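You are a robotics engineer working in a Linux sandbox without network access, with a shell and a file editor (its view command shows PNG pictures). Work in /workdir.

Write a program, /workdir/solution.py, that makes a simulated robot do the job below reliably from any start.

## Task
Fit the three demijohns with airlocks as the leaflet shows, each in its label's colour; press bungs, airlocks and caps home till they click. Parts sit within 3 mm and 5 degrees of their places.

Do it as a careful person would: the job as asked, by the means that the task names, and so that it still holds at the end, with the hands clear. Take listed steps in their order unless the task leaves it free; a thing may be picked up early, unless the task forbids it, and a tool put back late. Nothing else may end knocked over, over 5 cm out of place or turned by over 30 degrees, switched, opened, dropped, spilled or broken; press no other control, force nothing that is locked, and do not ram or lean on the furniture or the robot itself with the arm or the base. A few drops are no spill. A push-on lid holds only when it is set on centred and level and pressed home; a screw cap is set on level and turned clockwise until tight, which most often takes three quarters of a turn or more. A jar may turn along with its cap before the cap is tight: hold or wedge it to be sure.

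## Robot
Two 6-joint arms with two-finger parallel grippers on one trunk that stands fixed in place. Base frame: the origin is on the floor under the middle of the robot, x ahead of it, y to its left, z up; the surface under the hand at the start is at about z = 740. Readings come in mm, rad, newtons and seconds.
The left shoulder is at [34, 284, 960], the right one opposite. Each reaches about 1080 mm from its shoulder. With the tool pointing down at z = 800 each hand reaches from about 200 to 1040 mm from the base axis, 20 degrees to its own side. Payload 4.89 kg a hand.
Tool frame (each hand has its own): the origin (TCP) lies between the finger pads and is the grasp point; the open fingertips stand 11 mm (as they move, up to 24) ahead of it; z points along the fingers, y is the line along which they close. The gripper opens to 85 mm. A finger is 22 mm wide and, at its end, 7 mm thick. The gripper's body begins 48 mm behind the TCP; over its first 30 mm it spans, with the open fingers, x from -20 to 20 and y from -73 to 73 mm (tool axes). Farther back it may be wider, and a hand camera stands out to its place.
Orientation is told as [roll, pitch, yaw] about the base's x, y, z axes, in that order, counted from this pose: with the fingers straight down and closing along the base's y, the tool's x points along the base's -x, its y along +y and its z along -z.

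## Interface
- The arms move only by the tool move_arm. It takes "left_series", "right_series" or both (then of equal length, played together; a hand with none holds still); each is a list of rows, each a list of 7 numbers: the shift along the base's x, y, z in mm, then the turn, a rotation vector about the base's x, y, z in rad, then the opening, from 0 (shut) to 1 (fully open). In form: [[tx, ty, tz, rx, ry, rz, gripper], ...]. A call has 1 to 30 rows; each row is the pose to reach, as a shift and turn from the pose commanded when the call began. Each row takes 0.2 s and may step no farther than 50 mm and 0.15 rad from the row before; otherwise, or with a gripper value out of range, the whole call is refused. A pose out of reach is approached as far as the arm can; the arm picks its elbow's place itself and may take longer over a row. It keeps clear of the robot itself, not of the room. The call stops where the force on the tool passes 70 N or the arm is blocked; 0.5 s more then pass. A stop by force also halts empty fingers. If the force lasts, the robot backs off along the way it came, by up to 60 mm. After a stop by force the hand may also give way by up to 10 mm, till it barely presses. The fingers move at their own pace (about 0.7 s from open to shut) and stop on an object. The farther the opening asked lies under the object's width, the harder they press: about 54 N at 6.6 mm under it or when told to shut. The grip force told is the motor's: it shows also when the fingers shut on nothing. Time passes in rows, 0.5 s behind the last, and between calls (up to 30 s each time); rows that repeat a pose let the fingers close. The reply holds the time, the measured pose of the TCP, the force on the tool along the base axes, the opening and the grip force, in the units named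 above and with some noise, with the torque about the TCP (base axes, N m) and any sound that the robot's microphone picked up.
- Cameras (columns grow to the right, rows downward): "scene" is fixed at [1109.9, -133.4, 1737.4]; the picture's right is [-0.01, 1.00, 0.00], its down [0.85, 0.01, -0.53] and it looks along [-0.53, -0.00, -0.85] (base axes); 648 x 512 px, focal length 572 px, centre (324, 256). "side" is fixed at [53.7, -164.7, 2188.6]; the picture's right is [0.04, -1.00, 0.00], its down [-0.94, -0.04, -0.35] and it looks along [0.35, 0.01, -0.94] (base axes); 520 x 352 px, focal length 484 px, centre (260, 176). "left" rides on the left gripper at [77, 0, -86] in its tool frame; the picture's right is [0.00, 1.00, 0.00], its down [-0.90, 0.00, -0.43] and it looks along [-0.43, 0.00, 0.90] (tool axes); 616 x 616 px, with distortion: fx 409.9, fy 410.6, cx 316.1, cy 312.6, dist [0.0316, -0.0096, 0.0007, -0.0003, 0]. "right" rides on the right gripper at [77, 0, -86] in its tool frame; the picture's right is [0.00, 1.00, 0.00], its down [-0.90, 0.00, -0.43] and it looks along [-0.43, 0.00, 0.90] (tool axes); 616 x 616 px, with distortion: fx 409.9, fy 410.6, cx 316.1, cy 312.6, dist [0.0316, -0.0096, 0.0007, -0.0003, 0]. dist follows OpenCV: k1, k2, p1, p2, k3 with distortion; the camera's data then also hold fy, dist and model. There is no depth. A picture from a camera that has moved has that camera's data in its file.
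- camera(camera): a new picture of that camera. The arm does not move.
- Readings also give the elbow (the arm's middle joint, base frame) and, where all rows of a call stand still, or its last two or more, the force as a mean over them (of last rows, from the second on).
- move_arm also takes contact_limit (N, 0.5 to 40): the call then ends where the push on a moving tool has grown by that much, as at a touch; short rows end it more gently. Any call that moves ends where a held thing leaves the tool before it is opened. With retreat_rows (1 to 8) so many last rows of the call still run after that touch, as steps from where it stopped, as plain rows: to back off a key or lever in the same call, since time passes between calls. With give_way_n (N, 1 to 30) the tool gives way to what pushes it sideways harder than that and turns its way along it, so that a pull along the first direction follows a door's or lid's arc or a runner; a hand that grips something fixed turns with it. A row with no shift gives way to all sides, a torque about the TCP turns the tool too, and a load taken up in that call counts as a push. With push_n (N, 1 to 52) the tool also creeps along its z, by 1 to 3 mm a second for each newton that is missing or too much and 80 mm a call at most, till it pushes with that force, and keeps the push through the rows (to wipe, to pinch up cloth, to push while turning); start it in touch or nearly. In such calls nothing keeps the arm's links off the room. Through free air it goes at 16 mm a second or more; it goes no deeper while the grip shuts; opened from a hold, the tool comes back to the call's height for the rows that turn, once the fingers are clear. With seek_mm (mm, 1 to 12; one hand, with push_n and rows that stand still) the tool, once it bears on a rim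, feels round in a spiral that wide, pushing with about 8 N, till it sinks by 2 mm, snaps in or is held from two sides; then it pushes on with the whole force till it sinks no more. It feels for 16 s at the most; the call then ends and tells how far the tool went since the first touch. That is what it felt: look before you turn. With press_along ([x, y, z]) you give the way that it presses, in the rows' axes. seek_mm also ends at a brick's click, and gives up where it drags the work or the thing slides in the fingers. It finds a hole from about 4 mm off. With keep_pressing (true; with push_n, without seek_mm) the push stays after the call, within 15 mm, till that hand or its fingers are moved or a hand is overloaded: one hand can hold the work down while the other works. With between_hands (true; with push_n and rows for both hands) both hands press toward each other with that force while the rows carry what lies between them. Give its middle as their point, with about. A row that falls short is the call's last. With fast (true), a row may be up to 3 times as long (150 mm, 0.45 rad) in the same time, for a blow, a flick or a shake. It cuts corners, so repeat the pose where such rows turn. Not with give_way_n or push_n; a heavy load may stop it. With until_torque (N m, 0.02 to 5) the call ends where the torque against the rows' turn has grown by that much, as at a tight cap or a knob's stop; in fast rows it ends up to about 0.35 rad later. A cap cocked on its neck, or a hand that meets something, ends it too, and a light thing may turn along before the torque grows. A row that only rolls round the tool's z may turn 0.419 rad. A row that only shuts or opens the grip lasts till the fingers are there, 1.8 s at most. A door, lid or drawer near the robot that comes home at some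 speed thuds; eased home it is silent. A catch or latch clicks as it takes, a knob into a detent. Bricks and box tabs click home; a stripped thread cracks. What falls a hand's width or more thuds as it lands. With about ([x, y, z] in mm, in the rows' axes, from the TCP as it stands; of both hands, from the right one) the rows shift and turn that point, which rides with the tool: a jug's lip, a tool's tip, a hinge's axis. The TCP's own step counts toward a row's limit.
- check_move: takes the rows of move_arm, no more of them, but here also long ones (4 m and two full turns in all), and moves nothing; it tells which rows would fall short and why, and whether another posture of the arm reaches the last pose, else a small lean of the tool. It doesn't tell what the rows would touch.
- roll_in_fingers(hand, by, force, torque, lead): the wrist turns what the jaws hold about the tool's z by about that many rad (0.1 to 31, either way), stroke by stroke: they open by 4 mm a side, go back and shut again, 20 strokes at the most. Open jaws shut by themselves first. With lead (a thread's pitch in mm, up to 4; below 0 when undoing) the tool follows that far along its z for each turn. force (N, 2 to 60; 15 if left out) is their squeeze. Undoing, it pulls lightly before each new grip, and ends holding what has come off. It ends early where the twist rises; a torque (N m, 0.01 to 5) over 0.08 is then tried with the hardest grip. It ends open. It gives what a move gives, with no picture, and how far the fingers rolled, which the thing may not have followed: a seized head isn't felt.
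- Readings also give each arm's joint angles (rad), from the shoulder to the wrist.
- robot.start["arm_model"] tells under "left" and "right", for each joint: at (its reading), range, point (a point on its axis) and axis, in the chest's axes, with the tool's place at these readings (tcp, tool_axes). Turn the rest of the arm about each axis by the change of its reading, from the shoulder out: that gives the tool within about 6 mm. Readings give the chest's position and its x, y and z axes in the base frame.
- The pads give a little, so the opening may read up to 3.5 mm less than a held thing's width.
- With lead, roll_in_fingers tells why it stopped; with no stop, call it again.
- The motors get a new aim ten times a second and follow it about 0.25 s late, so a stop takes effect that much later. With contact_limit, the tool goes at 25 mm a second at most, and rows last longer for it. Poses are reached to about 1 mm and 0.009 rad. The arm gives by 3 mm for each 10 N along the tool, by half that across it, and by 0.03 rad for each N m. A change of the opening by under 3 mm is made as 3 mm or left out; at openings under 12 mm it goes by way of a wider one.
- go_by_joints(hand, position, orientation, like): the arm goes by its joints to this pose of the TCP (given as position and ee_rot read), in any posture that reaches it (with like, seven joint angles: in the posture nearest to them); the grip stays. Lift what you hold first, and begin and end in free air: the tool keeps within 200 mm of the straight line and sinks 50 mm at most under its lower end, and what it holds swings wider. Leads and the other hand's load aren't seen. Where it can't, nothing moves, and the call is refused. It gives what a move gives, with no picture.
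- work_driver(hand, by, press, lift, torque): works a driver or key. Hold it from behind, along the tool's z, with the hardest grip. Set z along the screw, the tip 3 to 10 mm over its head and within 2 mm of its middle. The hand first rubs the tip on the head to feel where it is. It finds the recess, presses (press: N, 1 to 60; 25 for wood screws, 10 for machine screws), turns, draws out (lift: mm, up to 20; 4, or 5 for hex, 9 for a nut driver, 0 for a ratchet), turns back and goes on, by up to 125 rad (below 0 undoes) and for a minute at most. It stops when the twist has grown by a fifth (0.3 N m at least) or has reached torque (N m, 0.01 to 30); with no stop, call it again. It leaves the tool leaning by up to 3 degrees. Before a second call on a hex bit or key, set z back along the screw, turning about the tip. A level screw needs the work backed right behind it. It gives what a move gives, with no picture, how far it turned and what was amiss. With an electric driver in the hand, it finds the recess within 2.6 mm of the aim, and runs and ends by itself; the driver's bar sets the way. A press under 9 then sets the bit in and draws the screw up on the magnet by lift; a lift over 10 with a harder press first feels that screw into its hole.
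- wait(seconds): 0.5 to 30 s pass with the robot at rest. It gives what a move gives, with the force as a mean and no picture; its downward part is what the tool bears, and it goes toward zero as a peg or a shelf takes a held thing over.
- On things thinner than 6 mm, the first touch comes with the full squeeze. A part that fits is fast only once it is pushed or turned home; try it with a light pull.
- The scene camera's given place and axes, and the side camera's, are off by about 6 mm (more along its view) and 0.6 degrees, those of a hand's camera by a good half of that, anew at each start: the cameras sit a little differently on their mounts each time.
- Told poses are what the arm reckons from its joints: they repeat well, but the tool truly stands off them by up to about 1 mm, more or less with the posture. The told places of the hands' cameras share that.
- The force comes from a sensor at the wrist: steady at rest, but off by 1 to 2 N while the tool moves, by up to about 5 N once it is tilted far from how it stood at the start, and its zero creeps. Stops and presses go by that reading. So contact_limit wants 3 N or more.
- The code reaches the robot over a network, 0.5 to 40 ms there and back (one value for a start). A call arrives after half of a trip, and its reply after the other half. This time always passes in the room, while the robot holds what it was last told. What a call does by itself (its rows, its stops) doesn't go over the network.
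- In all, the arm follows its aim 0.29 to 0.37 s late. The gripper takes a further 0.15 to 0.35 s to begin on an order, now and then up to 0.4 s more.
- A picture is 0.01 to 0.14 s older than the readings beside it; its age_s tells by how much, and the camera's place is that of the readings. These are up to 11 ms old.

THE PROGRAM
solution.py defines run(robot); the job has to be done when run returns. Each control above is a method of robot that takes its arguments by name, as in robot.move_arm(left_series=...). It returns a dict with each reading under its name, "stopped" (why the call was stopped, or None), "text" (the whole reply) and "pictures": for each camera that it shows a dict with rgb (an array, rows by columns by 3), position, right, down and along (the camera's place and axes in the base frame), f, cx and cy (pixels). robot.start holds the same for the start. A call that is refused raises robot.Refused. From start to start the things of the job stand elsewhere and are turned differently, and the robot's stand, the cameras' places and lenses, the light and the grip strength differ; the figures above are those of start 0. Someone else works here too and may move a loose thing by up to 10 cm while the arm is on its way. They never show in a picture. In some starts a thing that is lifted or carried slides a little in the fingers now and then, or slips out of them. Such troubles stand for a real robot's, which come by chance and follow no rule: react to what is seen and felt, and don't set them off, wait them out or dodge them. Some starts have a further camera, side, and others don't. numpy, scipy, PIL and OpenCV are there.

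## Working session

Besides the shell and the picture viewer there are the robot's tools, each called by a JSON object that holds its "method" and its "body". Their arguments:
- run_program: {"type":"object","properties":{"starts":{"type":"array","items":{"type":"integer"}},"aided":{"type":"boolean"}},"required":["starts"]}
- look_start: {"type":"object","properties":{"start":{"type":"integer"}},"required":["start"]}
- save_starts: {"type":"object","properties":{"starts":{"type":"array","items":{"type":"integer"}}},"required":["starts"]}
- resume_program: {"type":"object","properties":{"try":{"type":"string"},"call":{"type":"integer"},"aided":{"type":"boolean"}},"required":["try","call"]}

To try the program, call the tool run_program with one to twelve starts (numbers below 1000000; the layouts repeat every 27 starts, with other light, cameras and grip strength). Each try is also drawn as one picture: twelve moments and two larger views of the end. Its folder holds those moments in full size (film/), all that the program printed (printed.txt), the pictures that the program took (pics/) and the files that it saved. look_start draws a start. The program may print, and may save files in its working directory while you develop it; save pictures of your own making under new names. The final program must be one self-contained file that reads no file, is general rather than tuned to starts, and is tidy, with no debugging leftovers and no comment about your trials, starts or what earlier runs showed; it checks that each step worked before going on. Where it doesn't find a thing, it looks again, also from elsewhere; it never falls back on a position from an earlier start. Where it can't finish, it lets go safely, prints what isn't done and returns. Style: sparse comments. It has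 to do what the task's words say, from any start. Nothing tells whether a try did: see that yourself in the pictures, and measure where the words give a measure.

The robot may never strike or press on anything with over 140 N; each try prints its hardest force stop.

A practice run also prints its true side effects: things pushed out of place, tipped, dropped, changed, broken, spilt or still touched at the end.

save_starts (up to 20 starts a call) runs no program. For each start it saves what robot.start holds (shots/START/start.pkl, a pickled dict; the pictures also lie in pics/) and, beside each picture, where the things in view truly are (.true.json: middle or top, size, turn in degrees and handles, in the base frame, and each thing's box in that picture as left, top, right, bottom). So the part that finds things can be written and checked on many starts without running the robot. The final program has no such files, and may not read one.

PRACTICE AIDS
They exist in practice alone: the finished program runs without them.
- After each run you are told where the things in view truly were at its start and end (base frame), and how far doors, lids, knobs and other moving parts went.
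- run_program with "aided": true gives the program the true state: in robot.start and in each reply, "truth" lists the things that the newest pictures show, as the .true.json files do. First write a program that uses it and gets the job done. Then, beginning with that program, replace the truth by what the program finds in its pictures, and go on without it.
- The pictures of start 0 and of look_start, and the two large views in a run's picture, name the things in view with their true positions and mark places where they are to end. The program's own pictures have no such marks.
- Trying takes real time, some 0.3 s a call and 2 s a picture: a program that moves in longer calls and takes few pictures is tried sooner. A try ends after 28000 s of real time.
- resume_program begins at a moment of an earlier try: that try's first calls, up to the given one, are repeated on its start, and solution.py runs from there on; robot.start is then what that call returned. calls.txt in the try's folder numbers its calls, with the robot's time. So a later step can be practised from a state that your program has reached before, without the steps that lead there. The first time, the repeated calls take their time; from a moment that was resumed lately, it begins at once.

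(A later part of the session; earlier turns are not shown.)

View /workdir/tmp/a.jpg

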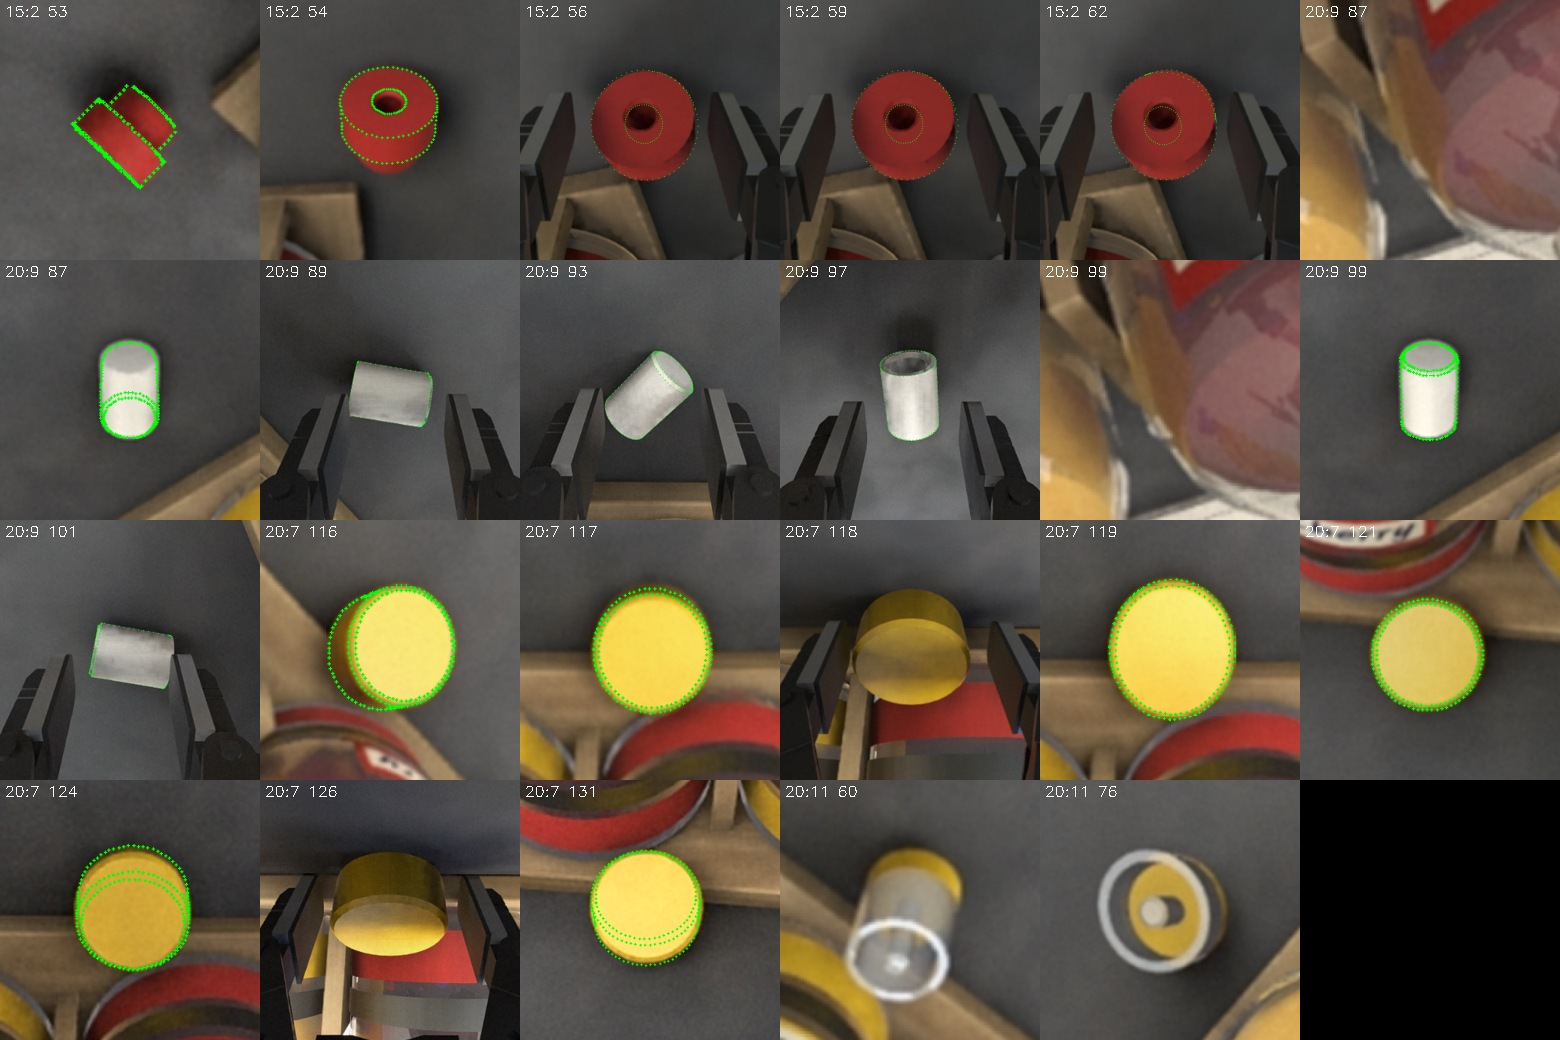

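```bash
cd /workdir; wc -l src/*.py; cat src/a_model.py
```

```text
   441 src/a_model.py
   458 src/b_vision.py
   100 src/c_hand.py
   421 src/d_scene.py
   576 src/e_job.py
   108 src/z_dev.py
  2104 total
"""Fits three demijohns with collar, bung, airlock, bell float and dust cap.

Lengths are in mm, angles in rad and places in the base frame, unless said otherwise.
"""
import itertools
import re
from collections import Counter
from contextlib import suppress
from copy import copy
from dataclasses import dataclass, replace
from functools import cached_property, lru_cache
from typing import NamedTuple

import cv2
import numpy as np
from scipy import ndimage
from scipy.optimize import least_squares
from scipy.sparse.csgraph import dijkstra
from scipy.spatial.transform import Rotation

X, Y, Z = np.eye(3)
DOWN = np.diag([-1.0, 1.0, -1.0])
TABLE = 740.0
WIDEST, PRESSING = 85.0, 24.0    # openings of the gripper
COLOURS = ('red', 'yellow', 'blue')


class Setback(Exception):
    """A step did not work out and has to be tried afresh."""


class Astray(Setback):
    """The stand seems not to be where it was."""


class Blocked(Setback):
    """There is no free grasp of a part."""


class Awkward(Setback):
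    """The part lies in the fingers so that it can't be fitted."""


# ---------------------------------------------------------------- geometry

def norm(v):
    return np.linalg.norm(v, axis=-1)


def unit(v):
    return v / np.maximum(norm(v), 1e-9)[..., None]


def turn(vector):
    return Rotation.from_rotvec(vector).as_matrix()


def heading(angle):
    return np.array([np.cos(angle), np.sin(angle), 0.0])


def bearing(v):
    return np.arctan2(v[1], v[0])


def crosswise(axis):
    a = unit(np.cross(axis, X if abs(axis[0]) < 0.7 else Y))
    return a, np.cross(axis, a)


def angle_between(a, b):
    return np.arccos(np.clip(a @ b, -1, 1))


def turn_between(a, b):
    """Rotation vectors that take the axes a to the axes b."""
    return Rotation.from_matrix(b @ np.swapaxes(a, -1, -2)).as_rotvec()


def table_grid(xs, ys):
    return np.stack([*np.meshgrid(xs, ys, indexing='ij'), np.full((len(xs), len(ys)), TABLE)], -1)


def slab(start, ray, low, high):
    ray = np.where(abs(ray) < 1e-9, 1e-9, ray)
    a, b = (low - start) / ray, (high - start) / ray
    return np.minimum(a, b), np.maximum(a, b)


def circle(centre, axis, radius, step=2.0):
    """Points and tangents."""
    angle = np.linspace(0, 2 * np.pi, max(12, int(2 * np.pi * radius / step)), endpoint=False)
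    a, b = crosswise(axis)
    radial = np.outer(np.cos(angle), a) + np.outer(np.sin(angle), b)
    return centre + radius * radial, np.cross(axis, radial)


def line(a, b, step=2.0):
    """Points and tangents."""
    count = max(1, int(norm(b - a) / step))
    return (a + np.outer((np.arange(count) + 0.5) / count, b - a), np.tile(unit(b - a), (count, 1)))


def joined(curves):
    return tuple(np.concatenate(column) for column in zip(*curves))


class Tube(NamedTuple):
    foot: np.ndarray
    axis: np.ndarray
    length: float
    outer: float
    inner: float = 0.0

    def ends(self, radius):
        ring = circle(self.foot, self.axis, radius, radius / 4)[0]
        return ring, ring + self.length * self.axis

    def corners(self):
        return np.concatenate(self.ends(self.outer))

    def distance(self, points):
        d = points - self.foot
        along = d @ self.axis
        radial = norm(d - along[..., None] * self.axis) - self.outer
        axial = np.maximum(-along, along - self.length)
        return (np.hypot(np.maximum(radial, 0), np.maximum(axial, 0))
                + np.minimum(np.maximum(radial, axial), 0))

    def hides(self, points, eye, skin=0.3):
        start, ray = points - self.foot, eye - points
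        height, rise = start @ self.axis, ray @ self.axis
        a, b = start - np.outer(height, self.axis), ray - np.outer(rise, self.axis)
        first, last = np.clip(slab(height, rise, skin, self.length - skin), 0, 1)
        nearest = np.clip(-(a * b).sum(-1) / ((b * b).sum(-1) + 1e-9), first, last)
        least, *ends = (norm(a + t[:, None] * b) for t in (nearest, first, last))
        return (first < last) & (least < self.outer - skin) & (np.maximum(*ends) > self.inner + skin)

    def flanks(self, eye):
        """The two straight lines of the outline."""
        flat = eye - self.foot - self.axis * ((eye - self.foot) @ self.axis)
        if norm(flat) < 1.2 * self.outer:
            return []
        cos, u = self.outer / norm(flat), unit(flat)
        feet = [self.foot + self.outer * (cos * u + s * np.sqrt(1 - cos ** 2) * np.cross(self.axis, u))
                for s in (-1, 1)]
        return [line(foot, foot + self.length * self.axis) for foot in feet]


class Box(NamedTuple):
    centre: np.ndarray
    axes: np.ndarray
    half: np.ndarray

    def lattice(self, step):
        grids = [np.linspace(-h, h, int(np.ceil(2 * h / step)) + 1) for h in self.half]
        return self.centre + np.array(list(itertools.product(*grids))) @ self.axes.T

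    def corners(self):
        return self.lattice(1e4)

    def distance(self, points):
        d = abs((points - self.centre) @ self.axes) - self.half
        return norm(np.maximum(d, 0)) + np.minimum(d.max(-1), 0)

    def hides(self, points, eye, skin=0.3):
        first, last = slab((points - self.centre) @ self.axes, (eye - points) @ self.axes,
                           skin - self.half, self.half - skin)
        return np.maximum(first.max(-1), 0) < np.minimum(last.min(-1), 1)


def hidden(points, eye, solids):
    result = np.zeros(len(points), bool)
    for solid in solids:
        result |= solid.hides(points, eye)
    return result


# ---------------------------------------------------------------- the things of the job

class Kind(NamedTuple):
    tubes: tuple    # (outer radius, inner radius, from, to), counted from the foot
    rims: tuple     # (radius, height) of the edges that show
    radius: float
    length: float
    seat: float     # height of the foot over the table once fitted
    mouth: float    # height of the foot over the table where it begins to engage
    entered: float  # how far above its seat it may be pushed without feeling round first
    proud: float    # how far above its seat it may be let go
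    depth: float    # how far below its top the fingers may reach while it is fitted
    squeeze: float  # how far under its width the fingers are told to close
    push: float     # N, while it is held; 0 for a part that does not click

    @property
    def travel(self):
        return self.mouth - self.seat

    @property
    def poised(self):
        """How far above its seat it leaves the mouth in view."""
        return max(self.travel + 6, 26)


KINDS = {
    'collar': Kind(((27, 21.5, 0, 12),), ((27, 0), (27, 12), (21.5, 0), (21.5, 12)),
                   27, 12, 152, 174, 0, 4, 10.5, 5, 0),
    'bung': Kind(((14, 6, 0, 14), (19, 6, 14, 28)), ((19, 13.5), (19, 28), (6.7, 28), (12.5, 0)),
                 19, 28, 160, 174, 11.5, 9, 13, 8, 20),
    'airlock': Kind(((5.2, 0, 0, 20), (19, 0, 20, 32), (19, 16, 32, 64), (5, 0, 32, 68)),
                    ((19, 20), (19, 32), (19, 64), (16, 64)), 19, 68, 168, 188, 14, 4, 36, 8, 50),
    'float': Kind(((11.2, 0, 0, 29.7), (10, 0, 29.7, 31)), ((11.2, 0), (11.2, 29.7), (10, 31)),
                  11, 31, 208, 236, 0, 9, 8, 4, 0),
    'cap': Kind(((23, 0, 0, 19), (21, 0, 19, 21)), ((23, 0), (23, 19), (21, 21)),
                23, 21, 225, 232, 9, 3.5, 17, 9, 45),
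}
STEPS = tuple(KINDS)


@dataclass(frozen=True, eq=False)
class Part:
    kind: str
    colour: str
    centre: np.ndarray
    axis: np.ndarray    # from its foot to its top
    score: float = 1.0
    propped: bool = False    # whether it leans or lies on something other than the table

    def __str__(self):
        return f'{self.colour} {self.kind}'

    @property
    def shape(self):
        return KINDS[self.kind]

    @property
    def lying(self):
        return bool(abs(self.axis[2]) < 0.7)

    @property
    def upset(self):
        """Airlocks are laid out on their sides, the other parts upright."""
        return not self.lying if self.kind == 'airlock' else bool(self.axis[2] < 0.7)

    def at(self, height):
        return self.centre + (height - self.shape.length / 2) * self.axis

    def moved(self, shift, spin, pivot):
        R = turn(spin)
        return replace(self, centre=pivot + R @ (self.centre - pivot) + shift, axis=R @ self.axis)

    def seen_from(self, place, axes):
        return replace(self, centre=(self.centre - place) @ axes, axis=self.axis @ axes)

    def carried_to(self, place, axes):
        return replace(self, centre=place + axes @ self.centre, axis=axes @ self.axis)

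    def solids(self):
        return [Tube(self.at(low), self.axis, high - low, outer, inner)
                for outer, inner, low, high in self.shape.tubes]

    @property
    def altitude(self):
        """The height of its lowest point over the table."""
        return min(min(tube.foot[2], tube.foot[2] + tube.length * self.axis[2]) - tube.outer * norm(self.axis[:2])
                   for tube in self.solids()) - TABLE

    def resting_at(self, spot):
        return replace(self, centre=np.append(spot[:2], self.centre[2] - self.altitude))

    def overlaps(self, other):
        return norm(other.centre - self.centre) < 28 or min(s.distance(other.centre) for s in self.solids()) < 6

    def edges(self, eye):
        rims = [circle(self.at(height), self.axis, radius, min(2.0, radius / 8))
                for radius, height in self.shape.rims]
        return joined(rims + [f for tube in self.solids()[:3] for f in tube.flanks(eye)])


@dataclass(frozen=True, eq=False)
class Stand:
    centre: np.ndarray
    yaw: float          # the row of demijohns runs along the y of this heading
    colours: tuple
    fitted: frozenset = frozenset()    # (colour, kind)
    focus: str = ''     # the one demijohn whose edges count

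    SPACING = 120.0
    BOARD = np.array([60.0, 185.0, 5.0])
    BELLY = ((55, 10, 100), (53, 100, 110), (49, 110, 120), (44, 120, 129), (36, 129, 142))
    NECK = ((28, 0, 142, 152), (19, 15, 152, 174))

    @property
    def axes(self):
        return turn(Z * self.yaw)

    @property
    def top(self):
        return TABLE + max([174] + [KINDS[k].seat + KINDS[k].length for _, k in self.fitted])

    def jar(self, colour):
        return self.centre + self.axes[:, 1] * self.SPACING * (self.colours.index(colour) - 1)

    def seat(self, kind, colour):
        shape = KINDS[kind]
        return Part(kind, 'white' if kind == 'float' else colour,
                    self.jar(colour) + Z * (shape.seat + shape.length / 2), Z)

    def hull(self, margin=0.0):
        height = (self.top - TABLE) / 2
        return Box(self.centre + Z * height, self.axes, np.append(self.BOARD[:2] + margin, height))

    def with_parts(self, parts):
        return replace(self, fitted=self.fitted | set(parts))

    def without(self, kind, colour):
        return replace(self, fitted=self.fitted - {(colour, kind)})

    def moved(self, shift, spin, pivot):
        return replace(self, centre=pivot + turn(spin) @ (self.centre - pivot) + shift,
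                       yaw=self.yaw + spin[2])

    def neck(self, colour):
        return [Tube(self.jar(colour) + Z * low, Z, high - low, outer, inner)
                for outer, inner, low, high in self.NECK]

    def solids(self):
        solids = [Box(self.centre + Z * self.BOARD[2], self.axes, self.BOARD)]
        solids += [Box(self.centre + self.axes @ [0, y, 40], self.axes, np.array([35.0, 5, 30]))
                   for y in self.SPACING * (np.arange(4) - 1.5)]
        for colour in self.colours:
            solids += [Tube(self.jar(colour) + Z * low, Z, high - low, radius)
                       for radius, low, high in self.BELLY] + self.neck(colour)
        return solids + [s for colour, kind in self.fitted for s in self.seat(kind, colour).solids()]

    def edges(self, eye):
        corners = [self.centre + self.axes @ (self.BOARD * [x, y, 2])
                   for x, y in ((-1, -1), (1, -1), (1, 1), (-1, 1))]
        curves = [] if self.focus else [line(corners[i - 1], corners[i], 5.0) for i in range(4)]
        for colour in [self.focus] if self.focus else self.colours:
            rims = [(19, 174), (15, 174)] * ((colour, 'bung') not in self.fitted)
            rims += [(28, 152)] * ((colour, 'collar') not in self.fitted)
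            curves += [circle(self.jar(colour) + Z * height, Z, radius) for radius, height in rims]
            curves += [f for tube in self.neck(colour) for f in tube.flanks(eye)]
            curves += [self.seat(kind, colour).edges(eye) for kind in ('bung', 'airlock', 'cap')
                       if (colour, kind) in self.fitted]
        return joined(curves)


# ---------------------------------------------------------------- the robot's shape

def fingertip(opening):
    """How far the fingertips stand ahead of the TCP."""
    return np.sqrt(57.5 ** 2 - (opening / 2 - 5.7) ** 2) - 33.0


def gripper_boxes(opening):
    """In the tool frame: the two pads, the other links, and the camera with its fittings."""
    h, tip = opening / 2, fingertip(opening)
    knee, crank = (h + 25, tip - 50), (58 + 0.07 * opening, -63 - 0.29 * opening)
    bars = [((h + 3.5, tip), (h + 3.5, tip - 38), 3.5, 11), ((h + 9.5, tip - 6), (h + 9.5, tip - 44), 3.5, 10),
            ((h + 2, tip - 43), (h + 30, tip - 51), 7, 15), (knee, crank, 7, 12),
            ((h + 7, tip - 44), (13, -78), 7, 20), ((0, -60), (30, -60), 12, 20)]
    boxes = []
    for (a, b, thick, wide), side in itertools.product(bars, (1, -1)):
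        a, b = np.array([0, side * a[0], a[1]]), np.array([0, side * b[0], b[1]])
        along = unit(b - a)
        boxes.append(Box((a + b) / 2, np.stack([X, np.cross(along, X), along], 1),
                         np.array([wide, thick, norm(b - a) / 2])))
    return boxes + [Box(np.array([-44.0, 0, -104]), np.eye(3), np.array([13.0, 18, 22])),
                    Box(np.array([81.0, 0, -98]), turn(-Y * 0.44), np.array([14.0, 18, 13]))]


@lru_cache(maxsize=64)
def gripper_points(opening, step):
    """Points in the fingertips, and in the rest of the gripper."""
    clouds = [box.lattice(step) for box in gripper_boxes(opening)]
    return np.concatenate(clouds[:4]), np.concatenate(clouds[4:])


class Kinematics:
    """Closed-form model of one arm, elbow up.

    A posture is (heading, shoulder, elbow, wrist rise, wrist side tilt, tool roll).
    """

    def __init__(self, model, chest):
        point, axis = np.array(model['point']), np.array(model['axis'])
        lateral = axis[1]
        self.base = point[0] + chest
        self.upper = norm(np.cross(point[3] - point[1], lateral))
        self.fore = norm(np.cross(point[4] - point[3], lateral))
        self.offset = (point[5] - point[0]) @ lateral
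        self.upper_offset = (point[1] - point[0]) @ lateral
        self.wrist = abs((point[6] - point[5]) @ axis[5])
        self.tool = abs((np.array(model['tcp']) - point[5]) @ axis[6])
        self.limit = np.array(model['range'])[:, 1]

    def inverse(self, place, axes):
        """Postures for poses, and whether each is comfortably within reach."""
        z = axes[..., 2]
        d = place - self.tool * z - self.base
        flat = np.maximum(np.hypot(d[..., 0], d[..., 1]), abs(self.offset))
        head = np.arctan2(d[..., 1], d[..., 0]) - np.arcsin(self.offset / flat)
        u = np.stack([np.cos(head), np.sin(head), 0 * head], -1)
        n = np.cross(Z, u)
        a = unit(np.cross(z, n))
        rise = np.arctan2(a[..., 2], (a * u).sum(-1))
        side = np.arcsin(np.clip((z * n).sum(-1), -1, 1))
        roll = np.arctan2((axes[..., 1] * a).sum(-1), -(axes[..., 0] * a).sum(-1))
        e = d - self.wrist * a
        out, up = (e * u).sum(-1), e[..., 2]
        bend = (out ** 2 + up ** 2 - self.upper ** 2 - self.fore ** 2) / (2 * self.upper * self.fore)
        elbow = np.arccos(np.clip(bend, -1, 1))
        shoulder = np.arctan2(out, up) - np.arctan2(self.fore * np.sin(elbow),
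                                                    self.upper + self.fore * np.cos(elbow))
        ok = ((abs(head) < 1.6) & (shoulder > -0.7) & (shoulder < self.limit[1] - 0.1)
              & (elbow > 0.28) & (elbow < self.limit[3] - 0.25) & (flat > abs(self.offset) + 90)
              & (shoulder + elbow + rise < self.limit[4] - 0.2) & (rise > -1.0) & (rise < 1.85)
              & (abs(side) < 1.0) & (abs(roll) < self.limit[6] - 0.06))
        return np.stack([head, shoulder, elbow, rise, side, roll], -1), ok

    def forward(self, posture):
        """Tool place, tool axes, and the centres and radii of balls that fill the arm."""
        head, shoulder, elbow, rise, side, roll = (v[..., None] for v in np.moveaxis(posture, -1, 0))
        u = np.cos(head) * X + np.sin(head) * Y
        n = np.cross(Z, u)
        knee = self.base + self.upper * (np.sin(shoulder) * u + np.cos(shoulder) * Z)
        fore = np.sin(shoulder + elbow) * u + np.cos(shoulder + elbow) * Z
        wrist1 = knee + self.fore * fore
        a = np.cos(rise) * u + np.sin(rise) * Z
        wrist2 = wrist1 + self.offset * n
        wrist3 = wrist2 + self.wrist * a
        z = np.cos(side) * np.cross(n, a) + np.sin(side) * n
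        x = np.sin(roll) * np.cross(a, z) - np.cos(roll) * a
        upper, housing = self.upper_offset * n, 0.3 * self.offset * n
        links = [(self.base + upper, knee + upper, 58, 10), (knee + upper, knee, 60, 4), (knee, wrist1, 43, 12),
                 (wrist1 + 30 * fore - housing, wrist1 + 30 * fore + housing, 55, 2), (wrist1 - housing, wrist2, 44, 5),
                 (wrist2 - 12 * a, wrist3 + 8 * a, 44, 5), (wrist3 - 20 * z, wrist3 + 132 * z, 41, 8)]
        balls = np.concatenate([np.linspace(p, q, count, axis=-2) for p, q, _, count in links], -2)
        radii = np.concatenate([[radius] * count for _, _, radius, count in links])
        return wrist3 + self.tool * z, np.stack([x, np.cross(z, x), z], -1), balls, radii
```

```bash
cd /workdir; cat src/b_vision.py
```

```text
# ---------------------------------------------------------------- vision

def disc(radius):
    return cv2.getStructuringElement(cv2.MORPH_ELLIPSE, (2 * int(radius) + 1,) * 2)


def morph(mask, operation, radius):
    return cv2.morphologyEx(mask.astype(np.uint8), operation, disc(radius)) > 0


def sample(image, pixels):
    return cv2.remap(image, pixels.astype(np.float32), None, cv2.INTER_LINEAR)


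def fill_hull(canvas, pixels, value=1):
    hull = cv2.convexHull(np.clip(pixels * 16, -1e5, 1e5).round().astype(np.int32))
    cv2.fillConvexPoly(canvas, hull, value, shift=4)
    return canvas


def told_pose(data):
    u, _, v = np.linalg.svd(np.stack([data['right'], data['down'], data['along']], 1))
    return np.array(data['position'], float), u @ v


def white_balance(rgb):
    """Gains that make the table grey."""
    smooth = cv2.GaussianBlur(rgb[:len(rgb) // 2].astype(np.float32), (0, 0), 3.0).reshape(-1, 3)
    value = smooth.max(1)
    dull = smooth[(value - smooth.min(1) < 0.25 * value) & (value < 190)]
    if len(dull) < 1000:
        return np.ones(3)
    ratio = np.median(dull / (dull.mean(1, keepdims=True) + 1e-3), axis=0)
    return 1 / ratio


class Picture:
    """A picture of a hand's camera, with the pose of that hand."""

    def __init__(self, data, hand, opening):
        self.data, self.hand, self.opening = data, hand, opening
        self.size = np.array(data['rgb'].shape[1::-1])
        self.focal = np.array([data['f'], data.get('fy', data['f'])])
        self.middle = np.array([data['cx'], data['cy']])
        self.lens = np.array(data.get('dist', np.zeros(5)), float)
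        self.told = told_pose(data)
        self.tool_axes = self.told[1] @ hand.mount[1].T
        self.tool_place = self.told[0] - self.tool_axes @ hand.mount[0]
        self.correct(hand.correction)
        self.parts = []

    def afresh(self):
        """The same picture without what has been worked out from its pixels."""
        picture = Picture(self.data, self.hand, self.opening)
        picture.parts = self.parts
        return picture

    def correct(self, correction):
        self.eye = self.told[0] + self.told[1] @ correction[:3]
        self.axes = self.told[1] @ turn(correction[3:])

    def project(self, points):
        local = (points - self.eye) @ self.axes
        flat = local[..., :2] / np.maximum(local[..., 2:], 1.0)
        x, y = np.moveaxis(flat, -1, 0)
        k1, k2, p1, p2, k3 = self.lens
        r2 = np.minimum(x * x + y * y, 1.5)
        skew = np.stack([2 * p1 * x * y + p2 * (r2 + 2 * x * x), p1 * (r2 + 2 * y * y) + 2 * p2 * x * y], -1)
        bent = flat * (1 + r2 * (k1 + r2 * (k2 + r2 * k3)))[..., None] + skew
        return np.where(local[..., 2:] > 1.0, bent * self.focal + self.middle, -1e3)

    def on_level(self, pixel, z):
        flat = cv2.undistortPoints(((pixel - self.middle) / self.focal)[None, None], np.eye(3), self.lens)
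        ray = self.axes @ np.append(flat, 1)
        return self.eye + ray * (z - self.eye[2]) / min(ray[2], -1e-3)

    @cached_property
    def gripper(self):
        """The fingers as solids; the pads keep their faces, so that a held part shows."""
        boxes = gripper_boxes(self.opening)[:-2]
        boxes[:2] = [Box(box.centre + 1.5 * Y * np.sign(box.centre[1]), box.axes, box.half + 1.5) for box in boxes[:2]]
        return [Box(self.tool_place + self.tool_axes @ box.centre, self.tool_axes @ box.axes, box.half)
                for box in boxes]

    def shows(self, points, solids, border=5):
        pixels = self.project(points)
        inside = ((pixels > border) & (pixels < self.size - 1 - border)).all(-1)
        inside[inside] = ~hidden(points[inside], self.eye, solids)
        return inside

    def silhouette(self, solids, margin=0):
        canvas = np.zeros(self.size[::-1], np.uint8)
        for solid in solids:
            corners = solid.corners()
            corners = corners[(corners - self.eye) @ self.axes[:, 2] > 15]
            if len(corners) > 2:
                fill_hull(canvas, self.project(corners))
        return morph(canvas, cv2.MORPH_DILATE, margin)

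    def clear_of(self, solids):
        return ~(self.silhouette(self.gripper, 4) | self.silhouette(solids, 2))

    @cached_property
    def rgb(self):
        return (self.data['rgb'] * self.hand.balance).astype(np.float32)

    @cached_property
    def hsv(self):
        smooth = cv2.GaussianBlur(self.rgb, (0, 0), 0.8)
        return cv2.split(cv2.cvtColor(smooth, cv2.COLOR_RGB2HSV))

    @cached_property
    def gradient(self):
        """Along columns and rows, for each colour, relative to the brightness."""
        smooth = cv2.GaussianBlur(self.rgb, (0, 0), 0.9)
        level = cv2.GaussianBlur(self.rgb.max(2), (0, 0), 8.0)[..., None] + 30
        return [cv2.Sobel(smooth, -1, dx, 1 - dx) / (8 * level) for dx in (1, 0)]

    @cached_property
    def table(self):
        """Bare table top: wide, smooth, grey and fairly dark."""
        smooth = cv2.GaussianBlur(self.rgb, (0, 0), 2.0)
        value = smooth.max(2)
        log = np.log(smooth.mean(2) + 20)
        slope = np.hypot(cv2.Sobel(log, -1, 1, 0), cv2.Sobel(log, -1, 0, 1)) / 8
        plain = (slope < 0.018) & (value - smooth.min(2) < 0.1 * value + 3) & (value < 200)
        labels, count = ndimage.label(morph(plain & self.clear_of([]), cv2.MORPH_OPEN, 5))
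        if not count:
            return plain & False
        index = np.arange(1, count + 1)
        area, level = np.bincount(labels.ravel())[1:], ndimage.mean(value, labels, index)
        usual = level[np.argmax(area / level ** 2)]
        return morph(np.isin(labels, index[(area > 600) & (level < 1.4 * usual)]), cv2.MORPH_DILATE, 3)

    @cached_property
    def masks(self):
        hue, saturation, value = self.hsv
        weight = cv2.resize(self.table.astype(np.float32), None, fx=0.125, fy=0.125, interpolation=cv2.INTER_AREA)
        small = cv2.resize(value * self.table, weight.shape[::-1], interpolation=cv2.INTER_AREA)
        ground = ((cv2.GaussianBlur(small, (0, 0), 4) + 0.1) / (cv2.GaussianBlur(weight, (0, 0), 4) + 1e-3))
        ground = cv2.resize(ground, tuple(self.size))
        lit = value * saturation > 16
        return {'red': lit & (saturation > 0.42) & ((hue < 16) | (hue > 345)),
                'yellow': lit & (saturation > 0.5) & (hue > 38) & (hue < 68),
                'blue': lit & (saturation > 0.35) & (hue > 200) & (hue < 238),
                'white': (saturation < 0.22) & (value > 1.25 * ground + 12),
                'wood': lit & (saturation > 0.18) & (saturation < 0.65) & (hue > 18) & (hue < 48)}


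class Fit(NamedTuple):
    thing: object
    support: float    # share of the edges in view that the picture bears out
    count: int


def twist(shift=(0, 0, 0), spin=(0, 0, 0)):
    return np.concatenate([shift, spin]).astype(float)


def edge_profiles(picture, points, tangents, reach):
    """Offsets across each edge, the strength of the picture's edges there, and the normals."""
    pixels = picture.project(points)
    along = unit(picture.project(points + 0.05 * tangents) - pixels)
    normals = along[:, ::-1] * [-1, 1]
    offsets = np.arange(-reach - 1, reach + 1.5, 1.0)
    places = pixels[:, None] + offsets[:, None] * normals[:, None]
    gx, gy = (sample(g, places) for g in picture.gradient)
    across, lengthwise = (norm(gx * v[:, :1, None] + gy * v[:, 1:, None]) for v in (normals, along))
    before, here, after = across[:, :-2], across[:, 1:-1], across[:, 2:]
    peak = (here >= before) & (here > after) & (here > 1.8 * lengthwise[:, 1:-1])
    strength = peak * here ** 2 / (here ** 2 + 0.025 ** 2)
    fine = 0.5 * (after - before) / np.maximum(2 * here - before - after, 1e-6)
    return offsets[1:-1] + np.clip(fine, -0.5, 0.5), strength, normals


def fit_edges(picture, thing, pivot, motions, others=(), search=True):
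    """Moves a model till its edges lie on the picture's.

    motions are twists about the pivot; the search goes up to once each of them, either way.
    """
    motions = np.array(motions)
    screens = picture.gripper + list(others)
    support, count = 0.0, 0
    for span in (1.0, 0.25) * search + (0, 0, 0):
        points, tangents = thing.edges(picture.eye)
        seen = picture.shows(points, screens + thing.solids())
        points, tangents, count = points[seen], tangents[seen], int(seen.sum())
        if count < 20:
            return Fit(thing, 0.0, count)
        flows = motions[:, None, :3] + np.cross(motions[:, None, 3:], points - pivot)
        flows = (picture.project(points + 0.01 * flows) - picture.project(points)) * 100
        reach = int(min(span * norm(flows).sum(0).max(), 70)) + 3
        offsets, strength, normals = edge_profiles(picture, points, tangents, reach)
        effect = (flows * normals).sum(-1).T
        rows = np.arange(count)
        if span:
            sweep = span * np.percentile(abs(effect), 90, axis=0)
            ticks = np.clip(np.ceil(sweep), 1, 11).astype(int)
            while np.prod(2 * ticks + 1) > 40000:
                ticks[ticks.argmax()] -= 1
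            width = 1.0 + 1.5 * (sweep / ticks).max()
            tent = -(np.arange(-int(width), int(width) + 1) / width) ** 2
            score = ndimage.grey_dilation(strength, structure=tent[None], mode='constant')
            trials = np.array(list(itertools.product(*[np.linspace(-span, span, 2 * t + 1) for t in ticks])))
            columns = np.clip((trials @ effect.T).round().astype(int) + reach, 0, 2 * reach)
            amount = trials[np.argmax(score[rows, columns].mean(1) - 0.01 * norm(trials))]
        else:
            best = np.argmax(strength / (1 + (offsets / 1.5) ** 2), axis=1)
            gap, trust = offsets[rows, best], strength[rows, best]
            amount = np.zeros(len(motions))
            for _ in range(5):
                weight = trust / (1 + ((gap - effect @ amount) / 0.8) ** 2)
                amount = np.linalg.solve((effect.T * weight) @ effect + 4 * np.eye(len(motions)),
                                         (effect.T * weight) @ gap)
            support = float(np.mean(trust * (abs(gap - effect @ amount) < 1.5)))
        move = amount @ motions
        thing = thing.moved(move[:3], move[3:], pivot)
    return Fit(thing, support, count)


def refine_resting(picture, part, others):
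    motions = [twist(X * 4), twist(Y * 4)]
    if part.propped:
        motions += [twist(unit(part.centre - picture.eye) * 8)] + [twist(spin=0.17 * v) for v in crosswise(part.axis)]
    elif part.lying:
        motions += [twist(spin=Z * 0.15)]
    return fit_edges(picture, part, part.centre, motions, others)


def rest_poses(colour, kinds, strays):
    """Groups of parts in the poses in which they can rest, likeliest first; strays may rest in any pose."""
    around = [heading(a) for a in np.arange(24) * np.pi / 12]
    anyhow = [heading(2.4 * i) * np.sqrt(1 - z * z) + Z * z for i, z in enumerate(np.linspace(1, -1, 140))]
    groups = [[(kind, Z) for kind in ('collar', 'bung', 'float', 'cap')],
              [('airlock', axis) for axis in around],
              [('airlock', Z), ('airlock', -Z), ('bung', -Z)],
              [(kind, axis) for kind in ('collar', 'float', 'cap') for axis in around[:12]],
              [('bung', unit(axis + Z * 0.48)) for axis in around], [('bung', axis) for axis in around]]
    groups = [[Part(kind, colour, Z, axis) for kind, axis in group if kind in kinds] for group in groups]
    return groups + [[Part(kind, colour, Z, axis, propped=True) for axis in anyhow
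                      if axis[2] > -0.1 or kind in ('bung', 'airlock')] for kind in strays]


def match_blob(picture, colour, spot, clear, poses):
    """Each of the posed parts where its silhouette best explains the colour round a spot."""
    view = unit(spot - picture.eye)
    frame = np.array(crosswise(view))
    span, size = 76, 46
    ticks = np.arange(-span, span + 1.0)
    pixels = picture.project(spot + np.stack(np.meshgrid(ticks, ticks), -1) @ frame)
    paint, bright, known = (sample(m.astype(np.float32), pixels)
                            for m in (picture.masks[colour] & clear, picture.masks['white'] & clear, clear))

    def flatten(points):
        rays = points - picture.eye
        return (rays * (norm(spot - picture.eye) / (rays @ view))[:, None]) @ frame.T + size

    def draw(points):
        canvas = fill_hull(np.zeros((2 * (2 * size + 1),) * 2, np.uint8), 2 * flatten(points) + 0.5)
        return cv2.resize(canvas.astype(np.float32), None, fx=0.5, fy=0.5, interpolation=cv2.INTER_AREA)

    def overlap(image, template):
        return cv2.matchTemplate(image, template, cv2.TM_CCORR)

    for pose in poses:
        part = pose.resting_at(spot)
        kind, axis, tubes = part.kind, part.axis, part.solids()
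        body = np.max([draw(t.corners()) for t in tubes[:2]], axis=0)
        if kind == 'collar':
            body -= np.min([draw(end) for end in tubes[0].ends(tubes[0].inner)], axis=0)
        rim = cv2.dilate(body, disc(7)) - cv2.dilate(body, disc(1))
        pale = 0 * body
        if kind == 'airlock':
            cup = draw(tubes[2].corners())
            rim, body, pale = rim * (1 - cup), body * (1 - cup * (axis @ view < 0)), 0.35 * cup * (1 - body)
        elif kind == 'float' and not part.lying and not part.propped:
            top = draw(tubes[0].ends(tubes[0].outer)[int(axis[2] > 0)])
            body, pale = top, 0.2 * (body - top)
        shown = overlap(known, body + pale)
        score = (overlap(paint, body) + overlap(bright, pale)) / (shown + overlap(paint, rim) + 1e-3)
        share = np.minimum(shown / (body + pale).sum(), overlap(known, rim) / (rim.sum() + 1e-3) + 0.1)
        share = np.minimum(share, overlap(known, body) / (body.sum() + 1e-3))
        score *= 0.93 * share if part.upset else 0.5 + 0.5 * share
        row, column = np.unravel_index(score.argmax(), score.shape)
        ray = part.centre + (np.array([column, row]) - (span - size)) @ frame - picture.eye
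        centre = picture.eye + ray * (part.centre[2] - picture.eye[2]) / ray[2]
        yield replace(part, centre=centre, score=float(score[row, column]))


def identify(picture, colour, spot, clear, groups, screens, doubt):
    """The fit that best explains a blob by both silhouette and edges, or None.

    The first group holds what is known to lie there; in doubt, only that can end the search early.
    """
    best, merit = None, 0.0
    for poses in groups:
        parts = sorted(match_blob(picture, colour, spot, clear, poses), key=lambda part: -part.score)
        for part in parts[:6 if doubt else 3]:
            if part.score > max(0.66, parts[0].score - 0.1):
                fit = refine_resting(picture, part, screens)
                value = part.score + 0.6 * fit.support - 0.07 * part.propped + 0.03 * (poses is groups[0])
                if value > merit and -6 < fit.thing.altitude < 35:
                    best, merit = fit, value
        if best and best.thing.score > 0.8 and best.thing.score + best.support > 1.55 and (poses is groups[0] or not doubt):
            break
    return best


def stands_on_table(picture, part, clear):
    _, saturation, _ = picture.hsv
    outline = picture.silhouette(part.solids())
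    away = cv2.distanceTransform((~outline).astype(np.uint8), cv2.DIST_L2, 3)
    away *= norm(part.centre - picture.eye) / picture.focal[0]
    ring = (away > 4) & (away < 12) & clear
    grey = ring & (saturation < 0.25) & ~picture.masks['white']
    return grey.sum() > (0.7 if part.upset else 0.45) * ring.sum() and (picture.table & (away < 25)).any()


def find_parts(picture, screens, wanted, known, strays):
    """The loose parts that a picture shows; wanted tells the kinds for each colour, strays the names of fallen parts."""
    clear = picture.clear_of(screens)
    near_table = morph(picture.table, cv2.MORPH_DILATE, 14)
    found = []
    for colour, kinds in wanted.items():
        mask = picture.masks[colour]
        if colour == 'white':
            clear = clear & ~picture.silhouette([s for part in found for s in part.solids()], 3)
        waiting = morph(mask & clear, cv2.MORPH_OPEN, 1)
        for _ in range(40):
            count, labels, stats, middles = cv2.connectedComponentsWithStats(waiting.astype(np.uint8))
            if count < 2:
                break
            blob = 1 + np.argmax(stats[1:, cv2.CC_STAT_AREA])
            spot = picture.on_level(middles[blob], TABLE + 15)
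            distance = norm(spot - picture.eye)
            area = stats[blob, cv2.CC_STAT_AREA] * (distance / picture.focal[0]) ** 2
            used = labels == blob
            if 150 < area < 9000 and distance < 720 and spot[0] > 250 and (used & near_table).any():
                hints = [part for part in known if part.colour == colour and norm(part.centre - spot) < 45]
                fallen = [kind for kind in kinds if f'{colour} {kind}' in strays]
                fit = identify(picture, colour, spot, clear, [hints] + rest_poses(colour, kinds, fallen), screens, bool(fallen))
                if fit:
                    part, support, _ = fit
                    covered = picture.silhouette(part.solids(), 3)
                    if (support > 0.25 and (covered & used).sum() > 0.25 * used.sum()
                            and stands_on_table(picture, part, clear)):
                        found.append(right_way_round(picture, part, screens, known))
                        used, clear = covered, clear & ~(covered & mask)
            waiting &= ~used
    return found


def colour_share(picture, part, screens):
    """How much of a part's outline shows its colour; None where the picture can't tell."""
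    points = part.edges(picture.eye)[0]
    points = points[~hidden(points, picture.eye, part.solids())]
    seen = picture.shows(points, picture.gripper + screens)
    if seen.mean() < 0.35:
        return None
    mask = morph(picture.masks[part.colour], cv2.MORPH_DILATE, 3).astype(np.float32)
    return float(sample(mask, picture.project(points[seen])[None]).mean())


def is_seated(picture, stand, kind, colour):
    """Whether the picture shows a part on its seat; a float's top is plain white, an empty cup is not."""
    seat = stand.seat(kind, colour)
    if kind != 'float':
        return (colour_share(picture, seat, stand.without(kind, colour).solids()) or 0) > 0.6
    points = np.concatenate([circle(seat.at(seat.shape.length), Z, radius)[0] for radius in (3, 6)])
    low, high = np.percentile(sample(picture.rgb, picture.project(points)[None]).min(-1), (15, 85))
    return picture.shows(points, picture.gripper).all() and low > max(0.86 * high, 110)


def roughness(picture, part, screens):
    """How much relief the end that faces the camera shows; None where the picture can't tell."""
    outward = part.axis * np.sign((picture.eye - part.centre) @ part.axis)
    face = part.centre + outward * part.shape.length / 2
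    ticks = np.linspace(-1, 1, 25)
    grid = np.stack(np.meshgrid(ticks, ticks), -1)
    points = face + 0.82 * part.shape.radius * grid @ np.array(crosswise(part.axis))
    inside = norm(grid) <= 1
    seen = picture.shows(points[inside], picture.gripper + screens)
    if not seen.all() or norm(face - picture.eye) > 420 or unit(picture.eye - face) @ outward < 0.3:
        return None
    shade = np.log(sample(cv2.GaussianBlur(picture.rgb.mean(2), (0, 0), 1.2), picture.project(points)) + 10)
    smooth = cv2.GaussianBlur(shade * inside, (0, 0), 2.5) / (cv2.GaussianBlur(1.0 * inside, (0, 0), 2.5) + 1e-6)
    return float(np.std((shade - smooth)[inside]))


def right_way_round(picture, part, screens, known=()):
    """Caps and floats have the same outline either way round, but their foot is hollow."""
    if part.kind not in ('cap', 'float'):
        return part
    relief = roughness(picture, part, screens)
    note('relief', picture, part, relief)
    if relief is None:
        reverse = any(str(p) == str(part) and norm(p.centre - part.centre) < 25 and p.axis @ part.axis < -0.5
                      for p in known)
    else:
        reverse = (relief > 0.05) == ((picture.eye - part.centre) @ part.axis > 0)
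    return replace(part, axis=-part.axis) if reverse else part


def track_stand(picture, stand, pivot, others=(), reach=5.0):
    return fit_edges(picture, stand, pivot, [twist(X * reach), twist(Y * reach), twist(spin=Z * reach / 200)], others)


def find_stand(pictures):
    """Looks for the three coloured bands in a row; gives a rough stand, or None."""
    step = 5.0
    spots = table_grid(np.arange(350, 1100, step), np.arange(-650, 550, step))
    evidence = {colour: np.zeros(spots.shape[:2], np.float32) for colour in COLOURS}
    for picture in pictures:
        facing = unit((picture.eye - spots) * [1, 1, 0])
        sideways = np.cross(Z, facing)
        layers = np.dstack([picture.masks[c] for c in COLOURS]).astype(np.float32)
        votes = 0
        for angle, (height, weight) in itertools.product(np.linspace(-0.9, 0.9, 7),
                                                         ((16, 1), (26, 1), (36, 1), (50, -1), (-8, -1))):
            radial = np.cos(angle) * facing + np.sin(angle) * sideways
            votes = votes + weight * sample(layers, picture.project(spots + 53 * radial + Z * height)) / 21
        for i, colour in enumerate(COLOURS):
            evidence[colour] = np.maximum(evidence[colour], votes[..., i])
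    best = (0.25, None)
    for yaw, colours in itertools.product(np.radians(np.arange(-60, 61, 2)), itertools.permutations(COLOURS)):
        offset = np.round(heading(yaw + np.pi / 2)[:2] * Stand.SPACING / step).astype(int)
        score = np.cbrt(np.prod([np.roll(evidence[c], (1 - i) * offset, (0, 1))
                                 for i, c in enumerate(colours)], axis=0))
        index = np.unravel_index(score.argmax(), score.shape)
        if score[index] > best[0]:
            best = (score[index], Stand(spots[index], yaw, colours))
    return best[1]


def calibrate(sightings):
    """The correction to a camera's told pose that makes its (picture, part) sightings agree."""
    anchors, rows = [], []
    for picture, part in sightings:
        top = part.at(part.shape.length)
        same = [i for i, (name, place) in enumerate(anchors) if name == str(part) and norm(place - top) < 25]
        if not same:
            anchors.append((str(part), top))
        rows.append((picture, same[0] if same else len(anchors) - 1, picture.project(top)))
    places = np.array([place for _, place in anchors])
    scale = np.array([1, 1, 1, 0.002, 0.002, 0.002])

    def misses(values):
        shifted = places + np.pad(values[6:].reshape(-1, 2), ((0, 0), (0, 1)))
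        for picture in {row[0] for row in rows}:
            picture.correct(values[:6] * scale)
        return np.concatenate([values[:6] * 0.05] + [p.project(shifted[i]) - pixel for p, i, pixel in rows])

    values = np.zeros(6 + 2 * len(anchors))
    for loss in ('soft_l1', 'cauchy'):
        values = least_squares(misses, values, loss=loss, f_scale=0.7).x
    return values[:6] * scale, float(np.median(abs(misses(values)[6:])))
```

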